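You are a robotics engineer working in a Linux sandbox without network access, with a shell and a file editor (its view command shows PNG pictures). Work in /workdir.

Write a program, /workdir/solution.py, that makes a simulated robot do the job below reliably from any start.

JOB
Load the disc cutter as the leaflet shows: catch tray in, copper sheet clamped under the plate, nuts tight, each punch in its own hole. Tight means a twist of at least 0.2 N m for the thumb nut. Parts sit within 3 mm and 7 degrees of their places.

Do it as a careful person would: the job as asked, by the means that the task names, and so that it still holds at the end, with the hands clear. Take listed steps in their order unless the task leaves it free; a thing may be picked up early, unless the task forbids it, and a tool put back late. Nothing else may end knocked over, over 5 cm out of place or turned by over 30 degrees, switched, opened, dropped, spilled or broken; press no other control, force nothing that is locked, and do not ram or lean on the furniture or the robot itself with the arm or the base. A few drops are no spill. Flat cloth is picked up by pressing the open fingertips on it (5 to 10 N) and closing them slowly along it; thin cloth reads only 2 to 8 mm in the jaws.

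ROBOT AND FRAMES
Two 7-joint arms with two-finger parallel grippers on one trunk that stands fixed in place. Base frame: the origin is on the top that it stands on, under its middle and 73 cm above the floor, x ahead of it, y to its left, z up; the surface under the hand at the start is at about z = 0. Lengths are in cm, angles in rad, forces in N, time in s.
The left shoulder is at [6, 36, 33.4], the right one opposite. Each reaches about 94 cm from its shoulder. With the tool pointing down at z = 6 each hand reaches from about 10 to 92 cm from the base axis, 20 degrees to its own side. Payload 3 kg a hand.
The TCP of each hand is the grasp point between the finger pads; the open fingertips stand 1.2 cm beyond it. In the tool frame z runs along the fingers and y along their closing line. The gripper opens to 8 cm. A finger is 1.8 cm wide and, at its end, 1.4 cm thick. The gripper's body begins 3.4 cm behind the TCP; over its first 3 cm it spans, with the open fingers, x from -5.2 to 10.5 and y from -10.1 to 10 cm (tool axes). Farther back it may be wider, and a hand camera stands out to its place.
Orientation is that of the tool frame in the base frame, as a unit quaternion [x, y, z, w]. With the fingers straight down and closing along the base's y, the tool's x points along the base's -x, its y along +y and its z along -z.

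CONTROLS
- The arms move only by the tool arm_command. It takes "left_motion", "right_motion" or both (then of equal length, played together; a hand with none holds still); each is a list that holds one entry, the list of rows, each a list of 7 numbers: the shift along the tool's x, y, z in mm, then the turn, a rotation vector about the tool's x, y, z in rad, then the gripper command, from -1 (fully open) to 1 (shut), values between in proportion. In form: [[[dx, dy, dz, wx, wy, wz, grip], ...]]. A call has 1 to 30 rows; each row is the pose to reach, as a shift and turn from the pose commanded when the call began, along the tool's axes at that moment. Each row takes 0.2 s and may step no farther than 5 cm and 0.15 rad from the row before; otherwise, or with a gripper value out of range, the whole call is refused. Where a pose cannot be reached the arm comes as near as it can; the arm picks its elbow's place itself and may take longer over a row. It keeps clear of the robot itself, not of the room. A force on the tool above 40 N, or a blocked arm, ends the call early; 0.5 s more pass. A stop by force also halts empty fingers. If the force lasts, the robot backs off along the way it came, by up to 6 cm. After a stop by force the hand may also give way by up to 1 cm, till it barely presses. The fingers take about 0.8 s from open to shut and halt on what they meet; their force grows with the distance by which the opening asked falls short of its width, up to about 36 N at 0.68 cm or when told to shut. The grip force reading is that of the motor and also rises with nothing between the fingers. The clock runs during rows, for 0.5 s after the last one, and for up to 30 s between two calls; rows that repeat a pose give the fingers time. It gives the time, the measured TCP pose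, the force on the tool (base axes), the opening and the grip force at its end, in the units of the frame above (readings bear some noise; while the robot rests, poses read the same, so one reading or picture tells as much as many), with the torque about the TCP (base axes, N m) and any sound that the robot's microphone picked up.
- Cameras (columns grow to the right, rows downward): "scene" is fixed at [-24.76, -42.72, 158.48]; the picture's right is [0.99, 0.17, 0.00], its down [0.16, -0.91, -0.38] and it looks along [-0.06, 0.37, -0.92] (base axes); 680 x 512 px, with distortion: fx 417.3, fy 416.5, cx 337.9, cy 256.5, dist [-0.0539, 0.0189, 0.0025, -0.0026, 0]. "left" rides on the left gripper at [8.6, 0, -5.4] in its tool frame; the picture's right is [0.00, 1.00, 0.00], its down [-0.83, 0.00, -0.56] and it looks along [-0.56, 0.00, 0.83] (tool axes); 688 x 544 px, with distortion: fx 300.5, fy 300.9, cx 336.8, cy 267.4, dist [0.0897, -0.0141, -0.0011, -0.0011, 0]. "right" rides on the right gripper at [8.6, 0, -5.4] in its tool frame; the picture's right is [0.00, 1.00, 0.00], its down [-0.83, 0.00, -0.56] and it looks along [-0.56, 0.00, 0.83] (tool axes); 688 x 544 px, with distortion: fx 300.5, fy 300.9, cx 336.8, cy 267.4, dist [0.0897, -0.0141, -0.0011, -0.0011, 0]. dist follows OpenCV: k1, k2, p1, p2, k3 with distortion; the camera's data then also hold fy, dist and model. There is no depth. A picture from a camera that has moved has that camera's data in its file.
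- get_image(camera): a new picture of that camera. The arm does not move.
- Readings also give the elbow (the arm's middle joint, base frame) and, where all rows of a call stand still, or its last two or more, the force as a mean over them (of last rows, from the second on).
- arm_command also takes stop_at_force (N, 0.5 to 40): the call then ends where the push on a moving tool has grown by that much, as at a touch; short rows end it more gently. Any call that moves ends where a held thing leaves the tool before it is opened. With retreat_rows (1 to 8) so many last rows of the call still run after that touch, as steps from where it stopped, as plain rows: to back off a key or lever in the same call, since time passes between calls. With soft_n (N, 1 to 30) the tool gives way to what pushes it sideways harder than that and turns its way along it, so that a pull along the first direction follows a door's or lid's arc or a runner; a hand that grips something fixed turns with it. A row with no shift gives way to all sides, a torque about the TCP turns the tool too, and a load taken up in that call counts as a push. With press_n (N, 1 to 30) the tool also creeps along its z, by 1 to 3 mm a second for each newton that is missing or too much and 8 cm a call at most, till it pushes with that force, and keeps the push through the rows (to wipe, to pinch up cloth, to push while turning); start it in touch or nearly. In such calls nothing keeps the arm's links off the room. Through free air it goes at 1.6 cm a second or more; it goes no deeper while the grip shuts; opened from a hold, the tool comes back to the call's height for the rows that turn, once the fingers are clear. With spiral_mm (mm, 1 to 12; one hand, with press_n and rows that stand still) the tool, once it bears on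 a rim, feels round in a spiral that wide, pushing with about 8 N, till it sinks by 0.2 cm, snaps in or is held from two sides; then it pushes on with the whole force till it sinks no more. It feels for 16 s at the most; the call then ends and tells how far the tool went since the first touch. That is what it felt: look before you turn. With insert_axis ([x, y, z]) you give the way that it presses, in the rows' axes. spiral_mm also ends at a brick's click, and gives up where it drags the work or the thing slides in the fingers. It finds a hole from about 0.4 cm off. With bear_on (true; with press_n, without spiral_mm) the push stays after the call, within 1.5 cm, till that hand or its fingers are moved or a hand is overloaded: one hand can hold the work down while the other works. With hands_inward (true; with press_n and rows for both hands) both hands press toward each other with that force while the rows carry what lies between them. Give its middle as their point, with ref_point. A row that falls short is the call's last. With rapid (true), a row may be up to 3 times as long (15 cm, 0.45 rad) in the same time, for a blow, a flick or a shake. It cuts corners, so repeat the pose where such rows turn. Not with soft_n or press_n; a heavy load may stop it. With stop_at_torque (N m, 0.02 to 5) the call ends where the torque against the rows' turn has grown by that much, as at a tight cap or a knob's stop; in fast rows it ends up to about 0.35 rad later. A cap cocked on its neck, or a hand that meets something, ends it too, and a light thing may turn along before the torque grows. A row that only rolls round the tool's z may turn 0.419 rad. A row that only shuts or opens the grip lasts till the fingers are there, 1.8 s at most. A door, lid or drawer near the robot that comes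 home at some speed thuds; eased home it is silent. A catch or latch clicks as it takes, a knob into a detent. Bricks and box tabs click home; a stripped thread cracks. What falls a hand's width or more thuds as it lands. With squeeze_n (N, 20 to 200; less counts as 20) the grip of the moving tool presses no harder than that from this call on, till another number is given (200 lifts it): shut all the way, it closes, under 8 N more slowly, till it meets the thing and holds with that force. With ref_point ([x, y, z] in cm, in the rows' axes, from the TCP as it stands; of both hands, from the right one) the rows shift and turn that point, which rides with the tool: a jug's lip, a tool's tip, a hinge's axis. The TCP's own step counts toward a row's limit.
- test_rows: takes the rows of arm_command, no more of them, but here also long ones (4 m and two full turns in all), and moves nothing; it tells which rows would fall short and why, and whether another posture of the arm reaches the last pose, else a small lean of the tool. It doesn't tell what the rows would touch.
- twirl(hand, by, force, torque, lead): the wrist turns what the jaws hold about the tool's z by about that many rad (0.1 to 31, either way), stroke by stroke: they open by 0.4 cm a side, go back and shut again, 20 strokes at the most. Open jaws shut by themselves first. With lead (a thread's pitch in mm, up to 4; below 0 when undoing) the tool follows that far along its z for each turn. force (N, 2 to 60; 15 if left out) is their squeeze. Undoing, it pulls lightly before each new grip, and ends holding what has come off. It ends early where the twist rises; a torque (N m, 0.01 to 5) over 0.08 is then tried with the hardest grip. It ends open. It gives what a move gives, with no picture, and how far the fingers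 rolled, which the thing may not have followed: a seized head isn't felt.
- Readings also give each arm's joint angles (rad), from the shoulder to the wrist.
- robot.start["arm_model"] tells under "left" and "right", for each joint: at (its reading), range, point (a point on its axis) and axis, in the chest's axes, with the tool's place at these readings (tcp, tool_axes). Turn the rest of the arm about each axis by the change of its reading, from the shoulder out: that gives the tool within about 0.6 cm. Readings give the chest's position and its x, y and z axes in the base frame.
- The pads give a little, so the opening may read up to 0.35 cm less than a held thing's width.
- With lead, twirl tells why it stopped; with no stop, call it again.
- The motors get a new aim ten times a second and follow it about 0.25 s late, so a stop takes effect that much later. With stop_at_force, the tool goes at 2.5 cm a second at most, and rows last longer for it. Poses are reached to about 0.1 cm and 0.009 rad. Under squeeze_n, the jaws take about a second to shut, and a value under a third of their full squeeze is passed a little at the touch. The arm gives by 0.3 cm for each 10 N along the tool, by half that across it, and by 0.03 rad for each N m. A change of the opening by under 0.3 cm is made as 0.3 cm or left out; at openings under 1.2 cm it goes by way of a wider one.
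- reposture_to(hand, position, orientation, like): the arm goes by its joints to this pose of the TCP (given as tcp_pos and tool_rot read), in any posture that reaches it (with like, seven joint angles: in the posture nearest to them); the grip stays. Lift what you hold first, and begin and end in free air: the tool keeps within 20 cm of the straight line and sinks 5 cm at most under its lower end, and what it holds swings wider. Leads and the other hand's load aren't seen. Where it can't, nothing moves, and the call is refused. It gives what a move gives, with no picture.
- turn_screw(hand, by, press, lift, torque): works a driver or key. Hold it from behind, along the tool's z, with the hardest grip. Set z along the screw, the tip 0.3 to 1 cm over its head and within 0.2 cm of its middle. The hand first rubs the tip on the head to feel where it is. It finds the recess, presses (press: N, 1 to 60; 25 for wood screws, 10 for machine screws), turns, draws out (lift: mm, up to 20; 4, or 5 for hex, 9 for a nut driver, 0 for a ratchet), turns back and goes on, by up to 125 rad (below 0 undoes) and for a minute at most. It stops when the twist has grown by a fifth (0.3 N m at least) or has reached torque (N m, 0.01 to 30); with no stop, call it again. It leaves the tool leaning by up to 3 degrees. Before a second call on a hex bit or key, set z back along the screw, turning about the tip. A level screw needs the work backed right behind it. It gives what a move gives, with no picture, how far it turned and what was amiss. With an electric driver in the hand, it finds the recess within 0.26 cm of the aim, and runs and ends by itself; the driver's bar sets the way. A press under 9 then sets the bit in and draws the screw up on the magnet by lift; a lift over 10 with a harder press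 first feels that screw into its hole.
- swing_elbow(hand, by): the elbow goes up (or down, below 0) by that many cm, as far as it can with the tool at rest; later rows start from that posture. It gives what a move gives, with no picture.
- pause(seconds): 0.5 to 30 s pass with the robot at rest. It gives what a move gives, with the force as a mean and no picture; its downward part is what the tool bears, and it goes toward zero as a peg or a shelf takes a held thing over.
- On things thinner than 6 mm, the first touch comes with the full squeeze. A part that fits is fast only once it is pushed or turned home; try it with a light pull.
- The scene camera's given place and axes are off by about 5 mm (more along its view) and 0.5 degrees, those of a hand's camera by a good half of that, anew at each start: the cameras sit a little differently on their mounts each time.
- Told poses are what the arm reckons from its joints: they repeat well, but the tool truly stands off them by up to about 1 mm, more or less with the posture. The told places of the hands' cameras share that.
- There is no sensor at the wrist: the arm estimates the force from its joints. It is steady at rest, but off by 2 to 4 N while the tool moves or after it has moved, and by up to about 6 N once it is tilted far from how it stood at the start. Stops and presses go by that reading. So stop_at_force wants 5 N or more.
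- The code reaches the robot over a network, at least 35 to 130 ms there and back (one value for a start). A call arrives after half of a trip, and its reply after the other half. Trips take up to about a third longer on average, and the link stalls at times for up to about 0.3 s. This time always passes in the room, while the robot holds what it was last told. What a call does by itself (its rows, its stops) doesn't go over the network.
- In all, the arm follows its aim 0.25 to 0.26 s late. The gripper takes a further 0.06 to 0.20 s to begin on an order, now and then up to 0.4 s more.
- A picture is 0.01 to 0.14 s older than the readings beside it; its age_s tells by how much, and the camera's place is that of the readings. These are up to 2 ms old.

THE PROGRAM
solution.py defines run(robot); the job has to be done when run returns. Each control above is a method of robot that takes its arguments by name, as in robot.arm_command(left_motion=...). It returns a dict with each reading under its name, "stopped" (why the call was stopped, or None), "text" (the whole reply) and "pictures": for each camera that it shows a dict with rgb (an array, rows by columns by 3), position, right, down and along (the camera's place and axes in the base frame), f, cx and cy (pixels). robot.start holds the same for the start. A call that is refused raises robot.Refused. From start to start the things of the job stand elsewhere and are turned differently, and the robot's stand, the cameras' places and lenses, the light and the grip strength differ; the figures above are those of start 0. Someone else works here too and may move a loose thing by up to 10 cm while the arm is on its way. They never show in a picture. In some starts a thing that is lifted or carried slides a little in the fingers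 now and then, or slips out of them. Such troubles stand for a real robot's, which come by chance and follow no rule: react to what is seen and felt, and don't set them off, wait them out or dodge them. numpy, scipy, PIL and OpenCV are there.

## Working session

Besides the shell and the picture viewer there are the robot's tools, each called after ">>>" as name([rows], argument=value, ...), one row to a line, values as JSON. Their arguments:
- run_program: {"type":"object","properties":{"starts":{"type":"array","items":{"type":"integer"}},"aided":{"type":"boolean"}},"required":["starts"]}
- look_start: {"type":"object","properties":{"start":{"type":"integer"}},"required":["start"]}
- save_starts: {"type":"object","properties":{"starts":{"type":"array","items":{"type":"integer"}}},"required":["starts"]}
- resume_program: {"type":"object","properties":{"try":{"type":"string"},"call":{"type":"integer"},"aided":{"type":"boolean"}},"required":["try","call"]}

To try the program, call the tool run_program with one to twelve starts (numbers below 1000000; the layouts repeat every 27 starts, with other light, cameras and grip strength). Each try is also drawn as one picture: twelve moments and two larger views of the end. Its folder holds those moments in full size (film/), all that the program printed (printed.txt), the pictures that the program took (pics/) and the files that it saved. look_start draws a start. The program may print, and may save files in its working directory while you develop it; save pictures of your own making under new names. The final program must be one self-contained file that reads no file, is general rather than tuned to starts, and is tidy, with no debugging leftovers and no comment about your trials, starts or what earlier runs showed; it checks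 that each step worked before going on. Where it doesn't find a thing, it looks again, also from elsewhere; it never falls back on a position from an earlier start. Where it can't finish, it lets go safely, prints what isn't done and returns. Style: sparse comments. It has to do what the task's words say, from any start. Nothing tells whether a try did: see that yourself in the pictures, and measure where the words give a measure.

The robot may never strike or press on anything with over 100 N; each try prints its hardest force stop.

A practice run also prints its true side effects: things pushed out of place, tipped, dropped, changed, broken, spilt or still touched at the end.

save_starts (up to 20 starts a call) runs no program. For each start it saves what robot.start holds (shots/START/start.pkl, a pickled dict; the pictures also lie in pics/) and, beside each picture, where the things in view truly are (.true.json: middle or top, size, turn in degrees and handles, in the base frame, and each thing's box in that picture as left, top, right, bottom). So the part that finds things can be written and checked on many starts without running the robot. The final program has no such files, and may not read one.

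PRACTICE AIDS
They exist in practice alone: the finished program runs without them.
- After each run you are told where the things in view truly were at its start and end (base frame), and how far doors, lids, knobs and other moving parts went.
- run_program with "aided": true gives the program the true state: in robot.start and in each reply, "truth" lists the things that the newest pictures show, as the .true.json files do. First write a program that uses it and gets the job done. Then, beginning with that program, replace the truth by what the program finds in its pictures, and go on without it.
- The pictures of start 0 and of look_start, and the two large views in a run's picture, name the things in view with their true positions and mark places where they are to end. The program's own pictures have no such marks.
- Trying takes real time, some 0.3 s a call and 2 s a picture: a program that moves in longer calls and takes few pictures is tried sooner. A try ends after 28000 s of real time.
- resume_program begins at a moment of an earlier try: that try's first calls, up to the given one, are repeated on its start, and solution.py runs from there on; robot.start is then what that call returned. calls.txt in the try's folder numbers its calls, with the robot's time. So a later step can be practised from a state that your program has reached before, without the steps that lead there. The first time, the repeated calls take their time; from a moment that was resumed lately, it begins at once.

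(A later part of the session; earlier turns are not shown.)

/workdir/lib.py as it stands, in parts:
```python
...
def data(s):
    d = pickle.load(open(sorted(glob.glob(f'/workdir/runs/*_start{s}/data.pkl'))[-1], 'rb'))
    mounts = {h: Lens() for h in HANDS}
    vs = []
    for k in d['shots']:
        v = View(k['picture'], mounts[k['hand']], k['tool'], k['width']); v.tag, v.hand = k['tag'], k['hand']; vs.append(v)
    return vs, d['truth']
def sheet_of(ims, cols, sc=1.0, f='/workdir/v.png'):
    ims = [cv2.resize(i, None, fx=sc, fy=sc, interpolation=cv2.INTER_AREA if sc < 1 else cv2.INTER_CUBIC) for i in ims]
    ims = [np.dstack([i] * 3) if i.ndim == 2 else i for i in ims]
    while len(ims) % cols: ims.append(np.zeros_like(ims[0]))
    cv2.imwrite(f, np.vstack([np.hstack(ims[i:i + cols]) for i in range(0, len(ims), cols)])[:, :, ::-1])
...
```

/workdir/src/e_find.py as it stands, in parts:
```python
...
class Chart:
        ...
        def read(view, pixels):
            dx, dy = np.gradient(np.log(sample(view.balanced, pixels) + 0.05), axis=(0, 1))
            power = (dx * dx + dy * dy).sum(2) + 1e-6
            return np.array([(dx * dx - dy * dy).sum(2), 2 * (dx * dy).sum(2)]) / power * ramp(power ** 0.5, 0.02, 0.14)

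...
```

```bash
cd /workdir && cat src/e_find.py
```

```text
# ---------------------------------------------------------------- finding things

LEVEL = (1.0, 1.0, 0.01, 0.03, 0.03, 3)
LOOSE = (1.0, 1.0, 0.5, 8, 8, 6)
HOMING = (9, 6, 4, 3, 2)
CORE = np.outer(np.linspace(0.6, 4.4, 8), Z)


class Chart:
    """A grid over the bench on which several views are laid over each other."""

    CELL = 0.25

    def __init__(self, frame, views, screens=()):
        grid = np.meshgrid(np.arange(-34, 40, self.CELL), np.arange(-56, 52, self.CELL), 0, indexing='ij')
        self.frame, self.views, self.weights = frame, views, []
        self.points = apply(frame, np.stack(grid, -1)[:, :, 0]).astype(np.float32)
        coarse = self.points[2::4, 2::4] + 2 * Z
        for view in views:
            weight = ramp(np.linalg.norm(coarse - view.eye, axis=2), 75, 25)
            weight *= ~hidden(coarse.reshape(-1, 3), view.eye, screens).reshape(weight.shape)
            self.weights.append(np.kron(weight, np.ones((4, 4))).astype(np.float32))

    def blend(self, read, z):
        """The mean of what read(view, pixels) gives at a height, over the views that show each cell."""
        total, count = 0, 0.05
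        for view, weight in zip(self.views, self.weights):
            pixels = view.project(self.points + np.multiply.outer(z, Z))
            weight = weight * cv2.erode(view.shows(pixels).astype(np.uint8), None)
            total, count = total + read(view, pixels) * weight, count + weight
        return np.array(total / count, np.float32, ndmin=3)

    def tinted(self, tint, z):
        return self.blend(lambda view, pixels: sample(view.tint(tint), pixels), z)

    def lines(self, z):
        """The direction of edges, as the cosine and sine of twice the angle."""
        def read(view, pixels):
            dx, dy = np.gradient(np.log(sample(view.balanced, pixels) + 0.05), axis=(0, 1))
            power = (dx * dx + dy * dy).sum(2) + 1e-6
            return np.array([(dx * dx - dy * dy).sum(2), 2 * (dx * dy).sum(2)]) / power * ramp(power ** 0.5, 0.02, 0.14)

        return ndimage.gaussian_filter(self.blend(read, z), (0, 0.8, 0.8))

    def stamp(self, shape, T):
        """How the shape shows on the chart when its middle is over the centre cell."""
        half = math.ceil((np.linalg.norm(shape.points - shape.middle, axis=1).max() + 1.3) / self.CELL)
        if shape.tint:
            ticks = np.arange(-half, half + 1) * self.CELL
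            cells = np.stack(np.meshgrid(ticks, ticks, 0, indexing='ij'), -1)[:, :, 0]
            distance = np.min([solid.distance(cells) for solid in shape.solids(T)], 0)
            inside, around = distance < 0, (distance > 0.5) & (distance < 1.2)
            return [inside / inside.sum() - 0.6 * around / around.sum()]
        marks = apply(T, shape.marks)[..., :2]
        marks = marks[np.abs(marks[:, 0]).max(1) < half * self.CELL]
        along = unit(marks[:, 1] - marks[:, 0])
        cells = tuple((marks[:, 0] / self.CELL + half).round().astype(int).T)
        stamps = np.zeros((2, 2 * half + 1, 2 * half + 1))
        np.add.at(stamps[0], cells, (along[:, 1] ** 2 - along[:, 0] ** 2) / len(marks))
        np.add.at(stamps[1], cells, -2 * along[:, 0] * along[:, 1] / len(marks))
        return stamps

    def search(self, shape, evidence, attitudes, z, count, least=0.0):
        """Likely poses of the shape with its middle at height z, the best first."""
        poses = [pose(axes=axes) @ pose(-shape.middle) for axes in attitudes]
        best, which = np.full(self.points.shape[:2], -1.0), np.zeros(self.points.shape[:2], int)
        for i, T in enumerate(poses):
            score = sum(cv2.filter2D(layer, -1, stamp, borderType=cv2.BORDER_CONSTANT)
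                        for layer, stamp in zip(evidence, self.stamp(shape, T)))
            which[score > best] = i
            best = np.maximum(best, score)
        cells = np.argwhere((best == ndimage.maximum_filter(best, 9)) & (best > least))
        cells = sorted(map(tuple, cells), key=lambda cell: -best[cell])[:count]
        z = np.broadcast_to(z, best.shape)
        return [pose(self.points[cell] + z[cell] * Z, self.frame[:3, :3]) @ poses[which[cell]] for cell in cells]


def headings(step, low=0, high=360, axes=np.eye(3)):
    return [turn(Z, angle) @ axes for angle in np.arange(low, high, step)]


def spun(shape, T, axes):
    """The pose with the shape turned about its middle, in its own axes."""
    return T @ pose(shape.middle, axes) @ pose(-shape.middle)


def best_fit(shape, poses, views, spread=LOOSE, others=(), reaches=HOMING):
    """The agreement and pose of the best of the fits that begin at these poses."""
    fits = [fit(shape, T, views, spread, reaches, others) for T in poses]
    return max(((agreement(shape, T, views, others)[0], T) for T in fits), key=lambda found: found[0], default=(0, None))


def nearest_views(views, point, count=6):
    seeing = [view for view in views if view.shows(view.project(point[None]))[0]]
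    return sorted(seeing, key=lambda view: np.linalg.norm(view.eye - point))[:count]


def filling(T, views, others):
    """How black the pictures are along a punch's axis; few views count for less."""
    points, total, count = apply(T, CORE), 0.0, 0.7
    for view in views:
        pixels = view.project(points)
        seen = view.shows(pixels) & ~hidden(points, view.eye, others)
        dark = np.max([sample(view.tint('black'), pixels + shift) for shift in ((3, 0), (-3, 0), (0, 3), (0, -3))], 0)
        total, count = total + (dark * seen).mean(), count + seen.mean()
    return total / count


def number_seen(size, T, views, others=()):
    """Evidence that a punch's white number is at its top (above 0) or at its other end (below 0)."""
    face = np.concatenate([circle(share * size / 2, 0) for share in (0.15, 0.35, 0.55)])
    evidence = 0.0
    for view in views:
        for sign, z in ((1, PUNCH_LENGTH), (-1, 0)):
            points = apply(T, face + z * Z)
            sight = view.eye - points[0]
            height = sign * T[:3, 2] @ sight / (sight @ sight) * size * view.focal[0]
            pixels = view.project(points)
            if height > 6 and view.shows(pixels).all() and hidden(points, view.eye, others).mean() < 0.4:
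                dark, bright = np.percentile(sample(view.balanced, pixels).mean(1), (15, 92))
                evidence += sign * ramp(height, 6, 16) * (2 * ramp(bright / dark, 1.15, 1.6) - 1)
    return evidence


class Part:
    def __init__(self, name, shape, size=None):
        self.name, self.shape, self.size = name, shape, size
        self.T, self.done = None, False

    @property
    def middle(self):
        return apply(self.T, self.shape.middle)

    def solids(self):
        return [] if self.T is None else self.shape.solids(self.T)


class Bench:
    """Where everything is."""

    def __init__(self, trunk):
        self.trunk, self.board, self.leaflet, self.cloth = trunk, None, None, []
        self.cutter, self.tray = Part('cutter base', CUTTER), Part('catch tray', TRAY)
        self.sheet, self.plate = Part('copper sheet', SHEET), Part('guide plate', PLATE)
        self.nuts = [Part('thumb nut', NUT), Part('thumb nut', NUT)]
        self.punches = [Part(f'{size * 10:.0f} mm punch', shape, size) for size, shape in PUNCHES.items()]
        self.parts = [self.tray, self.sheet, self.plate, *self.nuts, *self.punches]

    def room(self):
        if self.board is None:
            return []
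        leaflet = self.board @ pose((15, 0, 0)) if self.leaflet is None else self.leaflet
        walls = [block(-90, 90, 52.3, 90, 0, 150), block(40.5, 90, -90, 90, 0, 150)]
        return [wall.placed(self.board) for wall in walls] + LEAFLET.solids(leaflet) + self.cloth

    def supports(self):
        fixed = [] if self.board is None else [solid.placed(self.board) for solid in BOARD.blocks + RACKS + BATTENS]
        return [block(-20, 120, -90, 90, -10, 0)] + fixed

    def things(self, *without):
        return [solid for part in [self.cutter] + self.parts if part not in without for solid in part.solids()]

    def screens(self, *without):
        return self.things(*without) + self.supports()[1:] + self.room()[2:3]

    def ground(self, points, *without):
        """The height of what a thing would rest on at these places."""
        height = np.zeros(points.shape[:-1])
        for solid in self.supports()[1:] + self.things(self.tray, *self.nuts, *self.punches, *without):
            if not solid.round:
                level = np.concatenate([points[..., :2], np.full_like(points[..., :1], solid.T[2, 3])], -1)
                height = np.where(solid.distance(level) < 0, np.maximum(height, solid.T[2, 3] + solid.half[2]), height)
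        return height

    def settled(self, part, T, views):
        """The pose made exactly level where the part lies or stands flat."""
        shape, others = part.shape, self.screens(part)
        quarter = round(tilt_of(T) / 90)
        flat = T[:3, 2] * [1, 1, 0] if quarter == 1 else (1 - quarter) * Z
        level = pose(apply(T, shape.middle), swing_onto(T[:3, 2], flat) @ T[:3, :3]) @ pose(-shape.middle)
        ground = self.ground(apply(level, shape.points), part)
        rest = ground.max()
        if part.size and quarter != 1:
            rest = SHEET_TOP if rest > DIE_TOP else min(np.median(ground), BOARD_TOP)
        lift = rest - apply(level, np.concatenate(shape.bodies))[:, 2].min()
        level = fit(shape, moved(level, lift * Z), views, LEVEL, (4, 3, 2), others)
        allowance = 0.25 if np.ptp(ground) < 0.05 or part.size and quarter != 1 else 0.04
        return level if agreement(shape, level, views, others)[0] > agreement(shape, T, views, others)[0] - allowance else T

    def find_board(self, views):
        chart = Chart(pose((30, 6, 0)), views)
        poses = chart.search(BOARD, chart.tinted('green', BOARD_TOP), headings(4, -24, 25), BOARD.middle[2], 2, 0.2)
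        score, T = best_fit(BOARD, poses, views, LEVEL, reaches=(14, 9, 5, 3))
        self.board = T if score > 0.2 else None

    def find_fixtures(self, views):
        chart = Chart(self.board, views, self.trunk)
        poses = chart.search(CUTTER, chart.lines(DIE_TOP), headings(3, -45, 46), CUTTER.middle[2], 3)
        score, T = best_fit(CUTTER, poses, views, LEVEL)
        self.cutter.T = T if score > 0.3 else None
        lower_edge = Shape([block(-0.1, 0.1, -21, 21, 0, 0.1)], marks=[rectangle(0, 0.01, -21, 21, 0)])
        lines = chart.lines(0.5) * (apply(inverse(self.board), chart.points)[..., 0] > 14.6)
        poses = chart.search(lower_edge, lines, headings(1.5, -15, 16), 0.05, 3)
        poses = [T @ pose((x, y, 0)) for T in poses for x in (-0.7, 0) for y in (-1.5, 0, 1.5)]
        score, T = best_fit(LEAFLET, poses, views[:8], LEVEL, self.trunk, (6, 4, 2))
        self.leaflet = T if score > 0.3 else None
        blue = cv2.morphologyEx(np.uint8(chart.tinted('blue', 1.0)[0] > 0.5), cv2.MORPH_OPEN, np.ones((7, 7)))
        blue = chart.points[(blue > 0) & (chart.points @ self.board[:3, 1] - self.board[:3, 3] @ self.board[:3, 1] < -26)]
        self.cloth = [Solid(pose(), blue.min(0), blue.max(0) + 5 * Z)] if len(blue) else []

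    def find_large(self, chart, part, heights):
        shape, poses = part.shape, []
        for z in heights:
            evidence = chart.tinted(shape.tint, z) if shape.tint else chart.lines(z)
            middle = z - (shape.middle[2] if shape is PLATE else 0)
            poses += chart.search(shape, evidence, headings(5, 0, 180 if shape is SHEET else 360), middle, 2, 0.08)
        if shape is PLATE:
            poses += [spun(shape, T, turn(Z, 180)) for T in poses]
        others = self.screens(part)
        poses = [T for T in poses if gap(apply(T, shape.middle[None]), self.things(part)) > -0.2]
        score, T = best_fit(shape, poses, chart.views, others=others, reaches=(9, 5, 3))
        if score > 0.35:
            views = nearest_views(chart.views, apply(T, shape.middle))
            part.T = self.settled(part, fit(shape, T, views, LOOSE, others=others), views)
        return score

    def is_free(self, point):
        local = apply(inverse(self.board), point)
        return abs(local[1]) < 50 and local[0] < 38 and gap(point[None], self.things(self.tray) + self.trunk + self.room()[:3]) > 0.2

    def find_nuts(self, chart):
        z = self.ground(chart.points) + 0.9
        brass = chart.tinted('brass', z) * (np.abs(z - 3.2) > 0.01)
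        found = []
        for T in chart.search(NUT, brass, [np.eye(3)], z, 6, 0.25):
            middle = apply(T, NUT.middle)
            views = nearest_views(chart.views, middle, 4)
            if self.is_free(middle):
                tilts = [np.eye(3), turn(X, 180)] + headings(90, axes=turn(Y, 45)) + headings(45, axes=turn(Y, 90))
                poses = [spun(NUT, T, axes) for axes in tilts]
                found.append((*best_fit(NUT, poses, views, (1, 1, 0.5, 20, 20, 20), self.screens(), (5, 3, 2)), views))
        found.sort(key=lambda nut: -nut[0])
        for part in (nut for nut in self.nuts if nut.T is None):
            found = [nut for nut in found if nut[0] > 0.4 and self.is_free(apply(nut[1], NUT.middle))]
            if found:
                part.T = self.settled(part, *found[0][1:])

    def find_punches(self, chart):
        usual, others = PUNCHES[1.4], self.screens()
        ground = self.ground(chart.points)
        standing = np.min([chart.tinted('black', z) for z in (2.6, 3.5, 4.4)], 0)
        poses = chart.search(PUNCHES[1.0], standing, [np.eye(3)], np.minimum(ground, BOARD_TOP) + 2.6, 12, 0.12)
        lying = chart.tinted('black', ground + 0.8)
        poses += chart.search(usual, lying, headings(15, 0, 180, turn(Y, 90)), ground + 0.8, 10, 0.25)
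        missing = [part for part in self.punches if part.T is None]
        found = []
        for T in poses:
            views = nearest_views(chart.views, apply(T, usual.middle), 5)
            spread = (1, 1, 0.2, 1, 1, 1) if tilt_of(T) < 45 else (1, 1, 0.4, 8, 8, 10)
            if self.is_free(apply(T, usual.middle)):
                T = fit(usual, T, views, spread, (7, 5), others)
                fits = [best_fit(part.shape, [T], views, spread, others, (5, 3)) for part in missing]
                score, T = max(fits, key=lambda found: found[0])
                found.append((score * filling(T, chart.views, others), T, fits, views))
        kept = []
        for punch in sorted(found, key=lambda punch: -punch[0]):
            taken = [solid for other in kept for solid in usual.solids(other[1])] + self.things(self.tray)
            if punch[0] > 0.22 and len(kept) < len(missing) and gap(apply(punch[1], CORE), taken) > 0.2:
                kept.append(punch)
        self.debug = [round(float(p[0]), 2) for p in kept], sorted([round(float(p[0]), 2) for p in found if not any(p is k for k in kept)])[::-1][:4]
        scores = np.array([[score for score, _ in punch[2]] for punch in kept]).reshape(len(kept), len(missing))
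        for i, k in zip(*linear_sum_assignment(-scores)):
            part, T, views = missing[k], kept[i][2][k][1], kept[i][3]
            outward = (apply(T, usual.middle) - self.board[:3, 3]) @ T[:3, 2]
            if tilt_of(T) > 45 and number_seen(part.size, T, chart.views, others) + 0.4 * np.sign(outward) < 0:
                T = spun(part.shape, T, turn(X, 180))
            part.T = self.settled(part, T, views)
            part.score = scores[i, k]

    def find_parts(self, views):
        """Look anew for every part that is not in its place yet."""
        for part in self.parts:
            part.T = part.T if part.done else None
        chart = Chart(self.board, views, self.trunk + self.room()[2:3])
        for part, heights in ((self.tray, [1.7]), (self.sheet, [0.5, 2.2, SHEET_TOP]), (self.plate, [1.4, 2.1, 2.9, PLATE_TOP])):
            if part.T is None:
                part.score = self.find_large(chart, part, heights)
        if any(part.T is None for part in self.nuts):
            self.find_nuts(chart)
        if any(part.T is None for part in self.punches):
            self.find_punches(chart)
```

```bash
cd /workdir && cat src/f_drive.py src/g_plan.py
```

```text
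# ---------------------------------------------------------------- driving an arm

class Link:
    """The robot and its latest readings."""

    def __init__(self, robot):
        self.robot, self.reading = robot, robot.start

    def call(self, name, **arguments):
        reply = getattr(self.robot, name)(**arguments)
        if 'time_s' in reply:
            self.reading = reply
        return reply


class Arm:
    def __init__(self, link, name):
        start = link.robot.start
        self.link, self.name = link, name
        self.chain = Chain(start['arm_model'][name], pose(start['chest position'], np.array(start['chest axes']).T))
        self.lens = Lens()
        self.opening = 8.0
        self.load = np.zeros((0, 3))

    def read(self, what):
        return np.array(self.link.reading[f'{self.name}_{what}'], float)

    @property
    def tool(self):
        return pose(self.read('tcp_pos'), Rotation.from_quat(self.read('tool_rot')).as_matrix())

    @property
    def joints(self):
        return self.read('joint angles')

    @property
    def width(self):
        return float(self.read('width'))

    def rows(self, goals, pace):
        """Rows that lead through the goals in straight lines, pace cm to a row."""
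        here, last, rows = inverse(self.tool), np.eye(4), []
        for goal in goals:
            goal = here @ goal
            shift, twist = goal[:3, 3] - last[:3, 3], rotvec(last[:3, :3].T @ goal[:3, :3])
            count = max(1, math.ceil(np.linalg.norm(shift) / pace), math.ceil(np.linalg.norm(twist) / 0.1))
            for part in np.arange(1, count + 1) / count:
                axes = last[:3, :3] @ Rotation.from_rotvec(part * twist).as_matrix()
                rows.append([*(10 * (last[:3, 3] + part * shift)).tolist(), *rotvec(axes).tolist(), 1 - self.opening / 4])
            last = goal
        return rows

    def command(self, rows, **options):
        return self.link.call('arm_command', **{self.name + '_motion': [rows]}, **options)

    def move(self, *goals, pace=2.5, rest=0, **options):
        """Straight moves; returns why they were stopped, or None."""
        rows = self.rows(goals, pace)
        while len(rows) + rest > 30:
            pace *= 1.3
            rows = self.rows(goals, pace)
        return self.command(rows + rows[-1:] * rest, **options)['stopped']

    def wait(self, count=1, **options):
        return self.command([[0, 0, 0, 0, 0, 0, 1 - self.opening / 4]] * count, **options)['stopped']

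    def jaws(self, opening, **options):
        self.opening = float(np.clip(opening, 0, 8))
        self.wait(2, **options)

    def reaches(self, *goals):
        reply = self.link.call('test_rows', **{self.name + '_motion': [self.rows(goals, 3.0)[:30]]})
        return 'fall short' not in reply['text']

    def swing(self, q):
        """Go by the joints to a posture; False where the robot refuses."""
        goal = self.chain.forward(q[None])[0][0]
        try:
            reply = self.link.call('reposture_to', hand=self.name, position=goal[:3, 3].tolist(), like=q.tolist(),
                                   orientation=Rotation.from_matrix(goal[:3, :3]).as_quat().tolist())
        except self.link.robot.Refused:
            return False
        if reply['stopped']:
            raise Trouble(f'the {self.name} arm was stopped on its way: {reply["stopped"]}')
        return True

    def look(self, settle=True):
        if settle:
            self.wait()
        picture = self.link.call('get_image', camera=self.name)['pictures'][self.name]
        return View(picture, self.lens, self.tool, self.width)


# ---------------------------------------------------------------- planning

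TWISTS = (0.3, 0.0, 0.7, 1.1, -0.4)


class Planner:
    """Finds postures and ways for one arm among given solids, with the other arm standing still."""

    def __init__(self, arm, other, room, things, supports):
        self.arm, self.chain = arm, arm.chain
        self.room, self.things, self.supports = room, things, supports
        self.trunk = [rod(pose(), 5, 0, 7.5), rod(pose((-4, 0, 0)), 3, 0, 110)]
        for foot in (arm.chain.shoulder, other.chain.shoulder):
            T = pose(foot * [1, 1, 0])
            self.trunk += [rod(T, 8, 0, 28), Solid(T, (-16, -9.5, 0), (3.5, 9.5, 5))]
        tool, centres = other.chain.spheres(other.joints[None])
        _, points, axes = other.chain.forward(other.joints[None])
        self.other = [rod(pose(c), r - 0.8, 0.8 - r, r - 0.8) for c, r in zip(centres[0], Chain.RADII)]
        self.other += [Solid(tool[0], (-5.3, -10.4, -12), (11.3, 10.4, FINGERTIP)),
                       rod(pose(points[0, 1], swing_onto(Z, axes[0, 1])), 5.5, -10.5, 10.5)]

    def link_room(self, q):
        _, centres = self.chain.spheres(q)
        return np.minimum.reduce([gap(centres, self.room, Chain.RADII) - 2.0,
                                  gap(centres, self.things + self.supports, Chain.RADII) - 0.5,
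                                  gap(centres[:, 4:], self.trunk + self.other, Chain.RADII[4:]) - 1.2,
                                  gap(centres[:, :4], self.trunk[:2] + self.other, Chain.RADII[:4]) - 2.0])

    def hand_room(self, tools, width, load=None):
        """Room around the hand and its load, beyond what must be kept; negative where they would touch."""
        def placed(points):
            return points @ tools[:, :3, :3].swapaxes(1, 2) + tools[:, None, :3, 3]

        body, fingers = placed(HAND_BODY), placed(finger_points(width))
        room = np.minimum.reduce([gap(body, self.things) - 0.45, gap(fingers, self.things) - 0.12,
                                  gap(body, self.supports) - 0.35, gap(body[:, ::2], self.room) - 0.7,
                                  gap(fingers, self.room) - 0.4, gap(body[:, ::2], self.trunk + self.other) - 2.0,
                                  gap(fingers[:, ::5], self.trunk) - 2.0])
        if load is not None and len(load):
            room = np.minimum(room, gap(placed(load), self.things + self.room + self.trunk) - 0.1)
        floor = gap(fingers, self.supports) - 0.06
        return np.where(floor < 0, np.minimum(room, floor), room)

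    def postures(self, paths):
        """For paths (n, k, 4, 4) of tool poses, the best posture at each first pose and its worth (< 0: none)."""
        count = len(paths)
        best, worth = np.zeros((count, 7)), np.full(count, -1.0)
        for twist in TWISTS:
            todo = np.flatnonzero(worth < 0.8)
            if not len(todo):
                break
            first, room = self.chain.solve(paths[todo, 0], self.chain.guess(paths[todo, 0], twist), True)
            q, value = first, np.ones(len(todo))
            for k in range(paths.shape[1]):
                if k:
                    q, room = self.chain.solve(paths[todo, k], q, rounds=5)
                value = np.minimum.reduce([value, (room - 0.07) / 0.3, self.link_room(q) / 2.5])
            better = value > worth[todo] + 0.05 * (worth[todo] > 0)
            best[todo[better]], worth[todo[better]] = first[better], value[better]
        return best, worth

    def leg_is_clear(self, a, b):
        count = max(4, math.ceil(np.abs(b - a).max() / 0.06))
        part = np.linspace(0, 1, count + 1)[1:]
        q = a + part[:, None] * (b - a)
        tools = self.chain.forward(q)[0]
        if self.link_room(q).min() < -0.5:
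            return False
        ends = self.chain.forward(np.array([a, b]))[0][:, :3, 3]
        away = np.linalg.norm(tools[:, None, :3, 3] - ends, axis=2).min(1)
        points = np.concatenate([hand_points(self.arm.width)[::2], self.arm.load])
        points = points @ tools[:, :3, :3].swapaxes(1, 2) + tools[:, None, :3, 3]
        kept = np.minimum(0.2 + 0.3 * away, 2.0)
        return bool((gap(points, self.things + self.supports + self.room) > kept).all()
                    and gap(points, self.trunk + self.other).min() > 1.2)

    def stopovers(self, q):
        """Postures above and farther out than the given one."""
        tool = self.chain.forward(q[None])[0][0]
        outward = unit((tool[:3, 3] - self.chain.shoulder) * [1, 1, 0])
        inward = unit(np.array([32, 0, 0]) - tool[:3, 3] * [1, 1, 0])
        shifts = [6 * Z, 12 * Z, 8 * Z + 7 * inward, 8 * Z + 6 * outward, 20 * Z + 8 * inward]
        found, room = self.chain.solve(np.array([moved(tool, s) for s in shifts]), np.tile(q, (len(shifts), 1)))
        return list(found[room > 0.06])

    def ways(self, goal, refused):
        """Ways from the present posture to the goal, shortest first, as lists of postures."""
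        start = self.arm.joints
        side = np.sign(self.chain.shoulder[1])
        hubs = np.array([pose((x, side * y, z), tool_axes(-side * 70)) for x, y, z in ((34, 4, 26), (40, 22, 36))])
        hubs = list(self.chain.solve(hubs, self.chain.guess(hubs, 0.3), True)[0])
        routes = [[start, *out, *hub, *back, goal]
                  for out in [[]] + [[q] for q in self.stopovers(start)]
                  for hub in [[]] + [[q] for q in hubs]
                  for back in [[]] + [[q] for q in self.stopovers(goal)]]
        routes.sort(key=lambda r: np.abs(np.diff(r, axis=0)).max(1).sum() + 0.6 * len(r))
        known = {}

        def is_open(a, b):
            if any(np.abs(a - c).max() < 0.1 and np.abs(b - d).max() < 0.1 for c, d in refused):
                return False
            if (id(a), id(b)) not in known:
                known[id(a), id(b)] = self.leg_is_clear(a, b)
            return known[id(a), id(b)]

        return (route[1:] for route in routes if all(map(is_open, route, route[1:])))

    def travel(self, goal):
        """Take the arm to a posture; False if there is no way."""
        refused = []
        while len(refused) < 5:
            way = next(self.ways(goal, refused), None)
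            if way is None:
                break
            for q in way:
                here = self.arm.joints
                if np.abs(q - here).max() > 0.01 and not self.arm.swing(q):
                    refused.append((here, q))
                    break
            else:
                return True
        return False

    def visit(self, tools):
        """Go to the first of these tool poses that can be reached with room to spare."""
        tools = np.array(tools)
        postures, worth = self.postures(tools[:, None])
        usable = (worth > 0) & (self.hand_room(tools, self.arm.width, self.arm.load) > 0.6)
        return any(self.travel(q) for q in postures[usable][:4])
```

```bash
cd /workdir && cat lib.py tfind.py tf.sh ehead.py build.sh
```

```text
import glob, pickle, sys, time
for f in sorted(glob.glob('/workdir/src/[a-z]_*.py')): exec(compile(open(f).read(), f, 'exec'))
def data(s):
    d = pickle.load(open(sorted(glob.glob(f'/workdir/runs/*_start{s}/data.pkl'))[-1], 'rb'))
    mounts = {h: Lens() for h in HANDS}
    vs = []
    for k in d['shots']:
        v = View(k['picture'], mounts[k['hand']], k['tool'], k['width']); v.tag, v.hand = k['tag'], k['hand']; vs.append(v)
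    return vs, d['truth']
def sheet_of(ims, cols, sc=1.0, f='/workdir/v.png'):
    ims = [cv2.resize(i, None, fx=sc, fy=sc, interpolation=cv2.INTER_AREA if sc < 1 else cv2.INTER_CUBIC) for i in ims]
    ims = [np.dstack([i] * 3) if i.ndim == 2 else i for i in ims]
    while len(ims) % cols: ims.append(np.zeros_like(ims[0]))
    cv2.imwrite(f, np.vstack([np.hstack(ims[i:i + cols]) for i in range(0, len(ims), cols)])[:, :, ::-1])
def crop(v, P, size=200, sc=2, marks=None):
    u = v.project(np.array(P, float)); M = np.array([[-sc, 0, size / 2 + sc * u[0]], [0, -sc, size / 2 + sc * u[1]]])
    im = cv2.warpAffine(v.rgb, M, (size, size), flags=cv2.INTER_CUBIC)
    if marks is not None:
        for p in v.project(marks) @ M[:, :2].T + M[:, 2]: cv2.circle(im, tuple(np.clip(p, -9, 9999).round().astype(int).tolist()), 1, (0, 255, 255), -1)
    return im
def phys(run, f='phys.pkl'):
    d = pickle.load(open(glob.glob(f'/workdir/runs/{run}*/{f}')[0], 'rb'))
    mounts = {h: Lens() for h in HANDS}; vs = []
    for k in d['shots']:
        v = View(k['picture'], mounts[k['hand']], k['tool'], k['width']); v.tag, v.hand, v.truth = k['tag'], k['hand'], k.get('truth'); vs.append(v)
    return vs
def lab(im, t):
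    im = np.ascontiguousarray(im); cv2.putText(im, t, (5, 20), 0, 0.7, (0, 255, 255), 2); return im

def ortho(v, C, x0, x1, y0, y1, z, ppc, img=None):
    xs = np.arange(x1, x0, -1 / ppc); ys = np.arange(y1, y0, -1 / ppc)
    P = np.stack([*np.meshgrid(xs, ys, indexing='ij'), np.full((len(xs), len(ys)), z)], -1)
    uv = v.project(apply(C, P)).astype(np.float32)
    return cv2.remap(v.rgb if img is None else img, uv, None, cv2.INTER_CUBIC)
def get(tr, n): return [t for t in tr if n in t['name']]
def cutter_of(tr): return pose(np.array(get(tr, 'cutter base')[0]['centre']) * [1, 1, 0])
def calibrated(s):
    vs, tr = data(s); C = cutter_of(tr)
    for h in HANDS:
        hv = [v for v in vs if v.hand == h and v.tag in ('die', 'survey')]
        if hv: fit(CUTTER, C, hv, (1, 1, .01, .05, .05, 3), (12, 8, 5, 3, 2, 2), lens=hv[0].lens)
    return vs, tr, C
SIZES = {'ten': 1.0, 'twelve': 1.2, 'fourteen': 1.4, 'sixteen': 1.6, 'nineteen': 1.9, 'twenty-two': 2.2}
def shape_of(t):
    n = t['name']
    return PUNCHES[SIZES[n.split()[0]]] if 'punch' in n else {'catch tray': TRAY, 'copper sheet': SHEET, 'guide plate': PLATE, 'thumb nut': NUT}.get(n)
def rough(t):
    sh = shape_of(t); return pose(t['centre'], turn(Z, t['yaw'] + 90)) @ pose(-sh.middle)
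def overlay(v, sh, T, size=400, sc=2, others=()):
    e, o = sh.edges(T, v, others); return crop(v, apply(T, sh.middle), size, sc, apply(T, e[:, 0]))
def trunk_solids():
    t = [rod(pose(), 5, 0, 7.5), rod(pose((-4, 0, 0)), 3, 0, 110)]
    for y in (36, -36): T = pose((6, y, 0)); t += [rod(T, 8, 0, 28), Solid(T, (-16, -9.5, 0), (3.5, 9.5, 5))]
    return t
def compare(bench, tr, quiet=True):
    out = []
    for p in bench.parts:
        ts = [t for t in tr if shape_of(t) is p.shape]
        if p.T is None: out.append(f'MISSING {p.name}'); continue
        if not ts: continue
        t = min(ts, key=lambda t: np.linalg.norm(p.middle - t['centre'])); e = p.middle - t['centre']
        dt = tilt_of(p.T) - t['tilt']; dy = 0
        if p.shape in (TRAY, PLATE, SHEET): dy = (heading(p.T) - t['yaw'] - 90 + 180) % 360 - 180
        if p.shape is SHEET: dy = (dy + 90) % 180 - 90
        bad = np.linalg.norm(e) > 0.3 or abs(dt) > 4 or abs(dy) > 2
        if bad or not quiet: out.append(f"{'BAD ' if bad else ''}{p.name} e{e.round(2).tolist()} tilt {tilt_of(p.T):.0f}/{t['tilt']} dy {dy:.1f} s{getattr(p, 'score', 0):.2f}")
        elif p.size and t['tilt'] > 45: out.append(f'{p.name} top->{p.T[:2, 2].round(1).tolist()} at x{(p.middle - bench.board[:3, 3])[0]:.0f}')
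    return out
exec(open('lib.py').read())
for s in map(int,sys.argv[1:]):
    vs,tr=data(s); C=cutter_of(tr); t0=time.time()
    b=Bench(trunk_solids()); b.find_board(vs[:1]); t1=time.time()
    if b.board is None: print(s,'no board'); continue
    e0=(b.board[:3,3]-C[:3,3]).round(2),round(heading(b.board),1)
    vs=[v for v in vs if v.tag in('survey','die')]
    b.find_fixtures(vs)
    for h in HANDS:
        hv=[v for v in vs if v.hand==h]
        if hv: fit(CUTTER,b.cutter.T,hv,LEVEL,(12,8,5,3,2,2),lens=hv[0].lens)
    b.find_fixtures(vs); t2=time.time()
    lf=get(tr,'leaflet')[0]; L=pose(np.array(lf['centre'])*[1,1,0],turn(Z,lf['yaw']+90))@pose((-9.65,0,0))
    b.find_parts(vs); t3=time.time()
    print(s,np.diff([t0,t1,t2,t3]).round(1),b.debug)
    0 and print(s,'board',e0,'cutter',(b.cutter.T[:3,3]-C[:3,3]).round(2),'leaf',(b.leaflet[:3,3]-L[:3,3]).round(2),round(heading(b.leaflet)-heading(L),1),'cloth',[( (c.T[:3,3]-C[:3,3]).round(),c.half.round()) for c in b.cloth],np.diff([t0,t1,t2,t3]).round(1))
    print('    ',compare(b,tr),'scores',[round(float(getattr(p,'score',0)),2) for p in b.parts])
export OMP_NUM_THREADS=1 OPENBLAS_NUM_THREADS=1
python3 tfind.py 5 1 0 10 7 26 > o1.txt 2>&1 & python3 tfind.py 21 11 4 25 29 44 > o2.txt 2>&1; wait; cat o1.txt o2.txt
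import pickle
class Lab:
    def __init__(s, robot, C):
        s.robot = robot; s.C = C
        if 'arm_model' not in robot.start: print('no arm model in start', list(robot.start))
        s.link = Link(robot); s.arms = {h: Arm(s.link, h) for h in HANDS}; s.shots = []
        for a in s.arms.values(): a.opening = a.width if a.read('finger_force') < 5 else 0
        s.room = [Solid(C, (-90, 52.3, 0), (100, 90, 150)), Solid(pose((45.5, 0, 0), turn(Y, 26.8)), (0, -20, 0), (6, 40, 29.7))]; s.things = [Solid(C, (-4, -10.4, 0), (4, 10.4, 5))]; s.supports = [Solid(pose(), (-5, -60, -10), (90, 70, 0))]
    def look(s, h, tag):
        a = s.arms[h]; a.wait(); r = s.robot.get_image(camera=h)
        s.shots.append(dict(tag=tag, hand=h, picture=r['pictures'][h], tool=a.tool, width=a.width, joints=a.joints, truth=r.get('truth')))
        pickle.dump(dict(shots=s.shots, truth=[]), open('phys.pkl', 'wb'))
        for t in r.get('truth', []):
            if tag.split()[0] in t['name']: print('   truth', t['name'], np.round(np.array(t['centre']) - s.C[:3, 3], 2), t['yaw'], t['tilt'])
    def st(s, a, tag):
        r = s.link.reading
        print(tag, 'pos', np.round(a.tool[:3, 3] - s.C[:3, 3], 2).tolist(), 'F', a.read('contact_force'), 'w', a.width, 'ff', a.read('finger_force'), 'stop', (r['stopped'] or '')[:90], 't', r['time_s'])
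    def extra(s):
        print('   >>', [l for l in s.link.reading['text'].splitlines() if not l.startswith(('left_', 'right_', 'chest', 'time_s'))])
    def visit(s, h, T):
        if not Planner(s.arms[h], s.arms['left' if h == 'right' else 'right'], s.room, s.things, s.supports).visit([T]): print('no way', h); raise SystemExit
#!/bin/bash
cat "$@" > /workdir/solution.py
```

```bash
cd /workdir && cat e5.py e7.py; python3 summ2.py $(seq 0 26) 2>&1 | head -150
```

```text
import pickle
def run(robot):
    link = Link(robot); arms = {h: Arm(link, h) for h in HANDS}
    truth = {}
    def note(r):
        for t in r.get('truth', []): truth[(t['name'], tuple(np.round(t['centre'], 0)))] = t
    note(robot.start)
    shots = []
    def look(h, tag):
        a = arms[h]; a.wait(); r = robot.get_image(camera=h); note(r)
        shots.append(dict(tag=tag, hand=h, picture=r['pictures'][h], tool=a.tool, width=a.width, joints=a.joints))
    room = [Solid(pose(), (-50, 54, 0), (100, 90, 150)), Solid(pose(), (42, -20, 0), (70, 40, 27))]; things = []; supports = [Solid(pose(), (-5, -60, -10), (90, 70, 0))]
    def P(h): return Planner(arms[h], arms['left' if h == 'right' else 'right'], room, things, supports)
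    for a in arms.values(): a.move(moved(a.tool, Z * max(1, 37 - a.tool[2, 3])), pace=3)
    PARK = {'left': pose((46, 40, 45), tool_axes(0)), 'right': pose((38, -50, 40), tool_axes(0))}
    def visit(h, T, tag=None):
        ok = P(h).visit(T)
        if not ok: print('no way', h, tag)
        if ok and tag: look(h, tag)
        return ok
    visit('left', [PARK['left']])
    visit('right', [pose((37, -2, 32), tool_axes(0, 20))], 'survey')
    def get(n): return [t for t in truth.values() if t['name'] == n]
    C = pose(np.array(get('disc cutter base')[0]['centre']) * [1, 1, 0])
    lf = get('leaflet')[0]; L = pose(np.array(lf['centre']) * [1, 1, 0], turn(Z, lf['yaw'] + 90)) @ pose((-9.65, 0, 0))
    room[:] = [Solid(C, (-90, 52.3, 0), (100, 90, 150)), Solid(C, (40.5, -90, 0), (60, 90, 150)), Solid(L @ pose(axes=turn(Y, 26.8)), (0, -21, 0), (6, 21, 29.7))]
    things[:] = [Solid(C, (-4, -10.4, 0), (4, 10.4, 8))]
    def close(h):
        for t in list(truth.values()):
            n = t['name']; c = np.array(t['centre'])
            if not any(k in n for k in ('punch', 'nut', 'tray', 'plate', 'sheet')): continue
            rl = np.hypot(c[0] - 6, c[1] - 36); rr = np.hypot(c[0] - 6, c[1] + 36)
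            mine = 'right' if rl < 31 else 'left' if rr < 31 else 'left' if c[1] > 6 else 'right'
            if mine != h: continue
            s = 1 if h == 'right' else -1
            special = t['tilt'] > 2
            if not special and hash(n) % 2 and 'plate' not in n: continue
            yaws = [[90, 120, 45, 135], [0, 20, 180, 160, 135]] if special else [[0, 45, 90, 135]]
            for ys in yaws:
                visit(h, [pose(c, tool_axes(s * y, l)) @ pose((0, 0, -d)) for d in (8, 11) for l in (0, -20, 20) for y in ys], n)
    for h, s in (('right', -1), ('left', 1)):
        for p, y, l in (((2, 26, 30), 0, 20), ((14, 25, 30), 0, 8), ((-6, 9, 30), 180, 12)):
            visit(h, [C @ pose((p[0] + dx, s * (p[1] - dy), p[2]), tool_axes(-s * y, l)) for dx, dy in ((0, 0), (3, 3), (6, 6), (10, 6))], 'survey')
        for p, y, l in (((-3, 0, 15), 180, 0), ((0, 1, 15), 90, 0), ((3, 0, 15), 0, 0)):
            visit(h, [C @ pose((p[0], s * p[1], p[2] + dz), tool_axes(-s * y, l)) for dz in (0, 3, 6)], 'die')
        close(h)
        visit(h, [PARK[h]])
    pickle.dump(dict(shots=shots, truth=list(truth.values())), open('data.pkl', 'wb'))
    print(len(shots), 'pictures', link.reading['time_s'])
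def run(robot):
    C = pose((28.6, 9.1, 0)); b = Lab(robot, C); R = b.arms['right']; st, look = b.st, b.look
    R.move(moved(R.tool, -1.0 * Z), pace=0.1, stop_at_force=6); st(R, 'touch'); look('right', 'nut touch')
    for k in range(4):
        b.link.call('twirl', hand='right', by=25, force=15, torque=0.3, lead=1.25); st(R, 'twirl'); b.extra(); R.opening = R.width; look('right', 'nut twirled')
        if 'twist' in b.link.reading['text'] or 'tight' in b.link.reading['text']: break
0: base 28.6,4.1 | tray(-6.4,-22.1,1.8 y-165) p14(10.9,-0.6,3.5) plate(-12.6,-1.0,1.1 y-94 T13) p19(13.6,-22.3,3.5) p16(15.6,6.1,2.6) nut(-16.8,14.2,0.8) nut(5.3,27.8,1.7) p22(7.6,36.8,2.6)
1: base 33.6,9.1 | tray(-8.2,-25.2,1.8 y-86) plate(10.5,0.0,2.3 y-90) p19(-7.0,-4.5,3.5) p16(-12.8,17.1,0.8 y87 T90) nut(5.0,19.0,1.7) nut(26.6,29.4,0.8) p22(-13.7,24.1,1.1 y-89 T90)
2: base 33.6,9.1 | tray(-10.0,-28.3,1.8 y-33) plate(10.4,-1.6,2.3 y97) p19(2.8,-21.9,3.5) p16(5.3,17.3,3.5) nut(-7.4,-3.3,1.7) nut(19.4,29.9,0.8) p22(26.1,22.7,2.6)
3: base 33.6,4.1 | tray(-11.7,-23.1,1.6 y84 T8) p14(-9.9,-4.8,3.5) plate(10.5,0.0,2.3 y-90) p19(3.9,-18.8,3.5) p16(19.7,21.3,2.6) nut(-17.6,2.5,0.8) nut(-16.5,7.6,0.8) p22(6.5,32.4,2.6)
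4: base 28.6,4.1 | tray(0.4,-19.6,1.8 y-18) plate(10.5,0.0,2.3 y-90) p19(-9.2,-8.8,3.5) p16(16.6,20.8,0.8 y90 T90) nut(16.7,31.7,0.8) p22(17.0,25.1,1.1 y97 T90)
5: base 33.6,9.1 | tray(-15.4,-15.3,1.3 y-60 T5) p14(-8.3,-26.2,3.5) plate(10.8,-2.1,2.3 y-80) p19(-3.0,-19.3,3.5) p16(16.6,16.7,0.8 y91 T90) nut(15.4,26.0,1.3 y-87 T90) p22(-17.8,5.1,2.6)
6: base 33.6,9.1 | tray(1.7,-18.8,1.8 y-91) p14(4.9,-31.6,0.8 y-179 T89) plate(10.5,0.0,2.3 y-90) p19(-16.0,-16.6,2.6) p16(-12.6,17.3,0.8 y-91 T90) nut(-13.2,-6.7,0.8) nut(-7.9,3.8,1.7) p22(19.1,29.7,2.6)
7: base 33.6,14.1 | tray(-6.4,-21.5,1.8 y-180) p14(-12.9,-11.8,0.7 y90 T90) plate(10.5,0.0,2.3 y-90) p16(-14.1,16.5,2.6) nut(-14.7,6.5,0.8) nut(15.0,26.2,0.9 T19) p22(-8.0,1.6,3.5)
8: base 28.6,4.1 | tray(-6.5,-25.5,1.8 y58) p14(-8.2,-11.9,3.5) plate(10.5,0.0,2.3 y-90) p19(4.7,-13.7,3.5) p16(17.6,29.1,2.6) nut(-18.7,16.5,0.8) nut(5.8,27.0,1.7)
9: base 28.6,4.1 | tray(-3.3,-20.5,1.8 y-90) p14(-13.5,-17.2,2.6) plate(-9.2,-1.7,1.5 y-85) p19(17.7,-28.5,2.6) p16(16.6,33.0,2.6) nut(0.2,34.0,0.8) nut(12.4,1.8,1.7) p22(7.9,2.2,3.5)
10: base 33.6,4.1 | tray(-13.9,2.6,1.5 y21 T4) plate(10.5,0.0,2.3 y-90) p19(-15.5,-16.5,2.6) p16(-12.7,15.1,2.6) nut(-10.8,21.7,1.1 y17 T49) nut(4.9,32.7,0.8) p22(-20.0,15.6,2.6)
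11: base 33.6,9.1 | tray(-9.6,-19.4,1.8 y-164) p14(3.9,-13.6,3.5) plate(8.2,1.9,2.1 y89 T13) p19(5.0,-18.0,3.5) p16(15.7,12.8,2.6) nut(19.9,26.7,0.8) p22(-15.4,10.7,2.6)
12: base 28.6,9.1 | tray(-8.4,-25.2,1.8 y120) p14(5.2,-24.7,3.5) plate(10.5,0.0,2.3 y-90) p19(13.3,-22.5,3.5) p16(-8.2,-0.5,3.5) nut(17.4,25.7,0.8) nut(21.0,33.7,0.8) p22(-2.5,31.9,2.6)
13: base 28.6,9.1 | tray(-3.3,-20.5,1.8 y-90) p14(4.4,-27.4,3.5) plate(10.5,0.0,2.3 y-90) p19(24.0,-28.7,2.6) p16(5.5,35.3,2.6) nut(6.0,26.5,1.7) nut(24.7,31.5,0.8) p22(22.3,24.3,2.6)
14: base 33.6,9.1 | tray(-12.3,-9.0,1.5 y81 T7) p14(-19.1,-18.7,2.6) plate(10.5,0.0,2.3 y-90) p19(16.7,-14.7,0.9 y-89 T90) p16(19.9,27.3,2.6) nut(-15.6,11.6,0.8) nut(-8.4,4.7,1.7) p22(2.2,32.9,2.6)
15: base 33.6,4.1 | tray(-3.3,-20.5,1.8 y-90) p14(-12.6,-19.9,0.7 y-89 T90) plate(9.8,2.9,2.3 y92) p19(6.3,-12.9,3.5) p16(-14.7,11.5,2.6) nut(-13.7,23.3,0.8) nut(-7.2,5.8,1.7) p22(-17.6,2.2,2.6)
16: base 33.6,4.1 | tray(-4.1,-19.7,1.8 y-170) p14(12.9,-12.2,3.5) plate(10.5,0.0,2.3 y-90) p16(13.9,17.1,3.5) nut(-9.6,-0.8,1.7) p22(8.6,36.2,2.6)
17: base 0.0,0.0 | tray(31.3,-15.8,1.8 y8) cu(29.0,29.1,2.2 y-90) p14(24.4,-3.4,3.5) plate(44.1,9.1,2.3 y-90) p19(37.4,-6.9,3.5) p16(51.8,36.6,2.6) p10(43.6,29.1,3.5) nut(9.3,17.9,0.8) nut(47.3,39.9,0.8) p12(43.6,-6.3,3.5) p22(50.2,-9.5,1.1 y90 T90)
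18: base 33.6,14.1 | tray(-18.7,-16.5,0.9 y-38) plate(10.5,0.0,2.3 y-90) p16(5.8,23.8,3.5) nut(-10.8,2.9,1.1 y163 T51) nut(13.6,16.3,1.7) p22(6.1,-16.8,3.5)
19: base 0.0,0.0 | tray(19.8,-19.3,1.8 y-1) cu(24.0,24.1,2.2 y-90) p14(43.4,-10.7,2.6) plate(39.1,4.1,2.3 y-90) p19(30.4,-28.9,2.6) p16(34.5,23.3,3.5) p10(38.6,24.1,3.5) nut(13.2,7.3,0.8) nut(32.6,31.4,1.7) p12(38.6,-11.3,3.5) p22(10.9,12.2,2.6)
20: base 33.6,9.1 | tray(-8.0,-22.3,1.8 y-107) p14(14.6,-31.0,2.6) plate(10.5,0.0,2.3 y-90) p19(3.4,-15.9,3.5) p16(-23.0,7.9,2.6) nut(-7.8,-4.0,1.7) nut(0.3,33.7,0.8) p22(14.8,31.8,2.6)
21: base 33.6,9.1 | tray(-2.6,-25.6,1.8 y2) p14(-9.2,-6.5,3.5) plate(10.5,0.0,2.3 y-90) p19(17.1,-22.4,0.9 y93 T90) nut(11.4,33.5,0.8) p22(-13.7,-11.5,1.1 y91 T90)
22: base 23.6,4.1 | tray(-8.7,-19.0,1.8 y4) p14(13.7,-12.4,3.5) plate(10.5,0.0,2.3 y-90) p19(0.9,-18.4,3.5) p16(1.0,17.7,3.5) nut(-6.9,-9.3,1.7) nut(13.8,19.8,1.7) p22(-13.8,10.7,2.6)
23: base 33.6,9.1 | tray(-12.0,-22.9,1.5 y-76 T8) plate(10.5,0.0,2.3 y-90) p16(6.9,26.7,3.5) nut(-16.4,13.5,0.8) nut(-13.2,-0.5,0.8) p22(5.9,-14.2,3.5)
24: base 33.6,9.1 | tray(-3.3,-20.5,1.8 y-90) plate(10.5,0.0,2.3 y-90) p19(-17.8,-14.2,2.6) p16(17.1,33.4,2.6) nut(-20.3,1.9,0.8) nut(-10.7,19.8,1.2 y-17 T54) p22(-2.9,36.0,2.6)
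25: base 33.6,9.1 | tray(-11.4,-18.9,1.7 y-23 T6) p14(12.5,-20.9,3.5) plate(10.5,0.0,2.3 y-90) p19(-2.1,-32.0,2.6) p16(-17.5,2.5,2.6) nut(-10.7,14.4,1.2 y83 T53) nut(-1.1,32.8,0.8) p22(-12.6,-3.7,1.1 y85 T90)
26: base 0.0,0.0 | tray(28.4,-19.0,1.8 y-73) cu(24.0,24.1,2.2 y-90) p14(16.3,3.5,1.1 y0 T102) plate(39.1,4.1,2.3 y-90) p16(36.4,38.0,2.6) p10(38.6,24.1,3.5) nut(9.1,16.8,0.8) p12(38.6,-11.3,3.5) p22(25.3,40.2,2.6)
```

```bash
cd /workdir && cat > t.py <<'EOF'
exec(open('lib.py').read())
vs,tr=data(1)
sv=[v for v in vs if v.tag in('survey',)]
sheet_of([v.rgb[::-1,::-1] for v in sv[:6]],3,0.75)
print([(v.tag,v.hand) for v in vs])
for t in tr: print(t)
EOF
python3 t.py | cut -c1-330
```

```text
[('survey', 'right'), ('survey', 'right'), ('survey', 'right'), ('survey', 'right'), ('die', 'right'), ('die', 'right'), ('die', 'right'), ('sixteen millimetre punch', 'right'), ('sixteen millimetre punch', 'right'), ('twenty-two millimetre punch', 'right'), ('twenty-two millimetre punch', 'right'), ('survey', 'left'), ('survey'
{'name': 'catch tray', 'centre': [25.4, -16.1, 1.8], 'size': [13.2, 9.3, 1.8], 'yaw': -86.0, 'tilt': 0, 'foot_top_z': [0.9, 2.7]}
{'name': 'copper sheet', 'centre': [29.0, 29.1, 2.2], 'size': [15.0, 5.4, 0.1], 'yaw': -90.0, 'tilt': 0, 'foot_top_z': [2.1, 2.2]}
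{'name': 'guide plate', 'centre': [44.1, 9.1, 2.3], 'size': [20.0, 4.2, 1.2], 'yaw': -90.0, 'tilt': 0, 'foot_top_z': [1.7, 2.9]}
{'name': 'ten millimetre punch', 'centre': [43.6, 29.1, 3.5], 'size': [1.0, 1.0, 5.2], 'yaw': -90.0, 'tilt': 0, 'foot_top_z': [0.9, 6.1]}
{'name': 'sixteen millimetre punch', 'centre': [20.8, 26.2, 0.8], 'size': [1.6, 1.6, 5.2], 'yaw': 87.0, 'tilt': 90, 'foot_top_z': [0.0, 1.6]}
{'name': 'nineteen millimetre punch', 'centre': [26.6, 4.6, 3.5], 'size': [1.9, 1.9, 5.2], 'yaw': 40.0, 'tilt': 0, 'foot_top_z': [0.9, 6.1]}
{'name': 'twenty-two millimetre punch', 'centre': [19.9, 33.2, 1.1], 'size': [2.2, 2.2, 5.2], 'yaw': -89.0, 'tilt': 90, 'foot_top_z': [-0.4, 2.6]}
{'name': 'thumb nut', 'centre': [60.2, 38.5, 0.8], 'size': [2.6, 2.6, 1.5], 'yaw': -65.0, 'tilt': 0, 'foot_top_z': [0.0, 1.5]}
{'name': 'thumb nut', 'centre': [38.6, 28.1, 1.7], 'size': [2.6, 2.6, 1.5], 'yaw': 78.0, 'tilt': 0, 'foot_top_z': [0.9, 2.4]}
{'name': 'leaflet', 'centre': [61.3, 8.6, 13.3], 'size': [42.0, 19.3, 26.5], 'yaw': -93.0, 'tilt': 0, 'foot_top_z': [0.0, 26.5]}
{'name': 'disc cutter base', 'centre': [33.6, 9.1, 4.5], 'size': [20.8, 8.0, 7.1], 'yaw': -90.0, 'tilt': 0, 'foot_top_z': [0.9, 8.0]}
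{'name': 'green work board', 'centre': [35.6, 9.1, 1.2], 'size': [56.0, 24.0, 2.3], 'yaw': -90.0, 'tilt': 0, 'foot_top_z': [0.0, 2.3]}
{'name': 'blue cloth', 'centre': [45.1, -36.9, 1.6], 'corners': [[36.0, -25.8, 0.1], [42.7, -48.7, 0.4], [49.8, -46.9, 0.5], [45.4, -22.3, 1.0]], 'top_z': 5.0, 'own_corners': [[49.8, -46.9, 0.5], [44.6, -37.2, 0.1], [36.0, -25.8, 0.1], [51.8, -38.8, 0.1]], 'lies_open': 0.26}
{'name': 'twelve millimetre punch', 'centre': [43.6, -6.3, 3.5], 'size': [1.2, 1.2, 5.2], 'yaw': -90.0, 'tilt': 0, 'foot_top_z': [0.9, 6.1]}
{'name': 'fourteen millimetre punch', 'centre': [37.4, -18.2, 3.5], 'size': [1.4, 1.4, 5.2], 'yaw': 99.0, 'tilt': 0, 'foot_top_z': [0.9, 6.1]}
```

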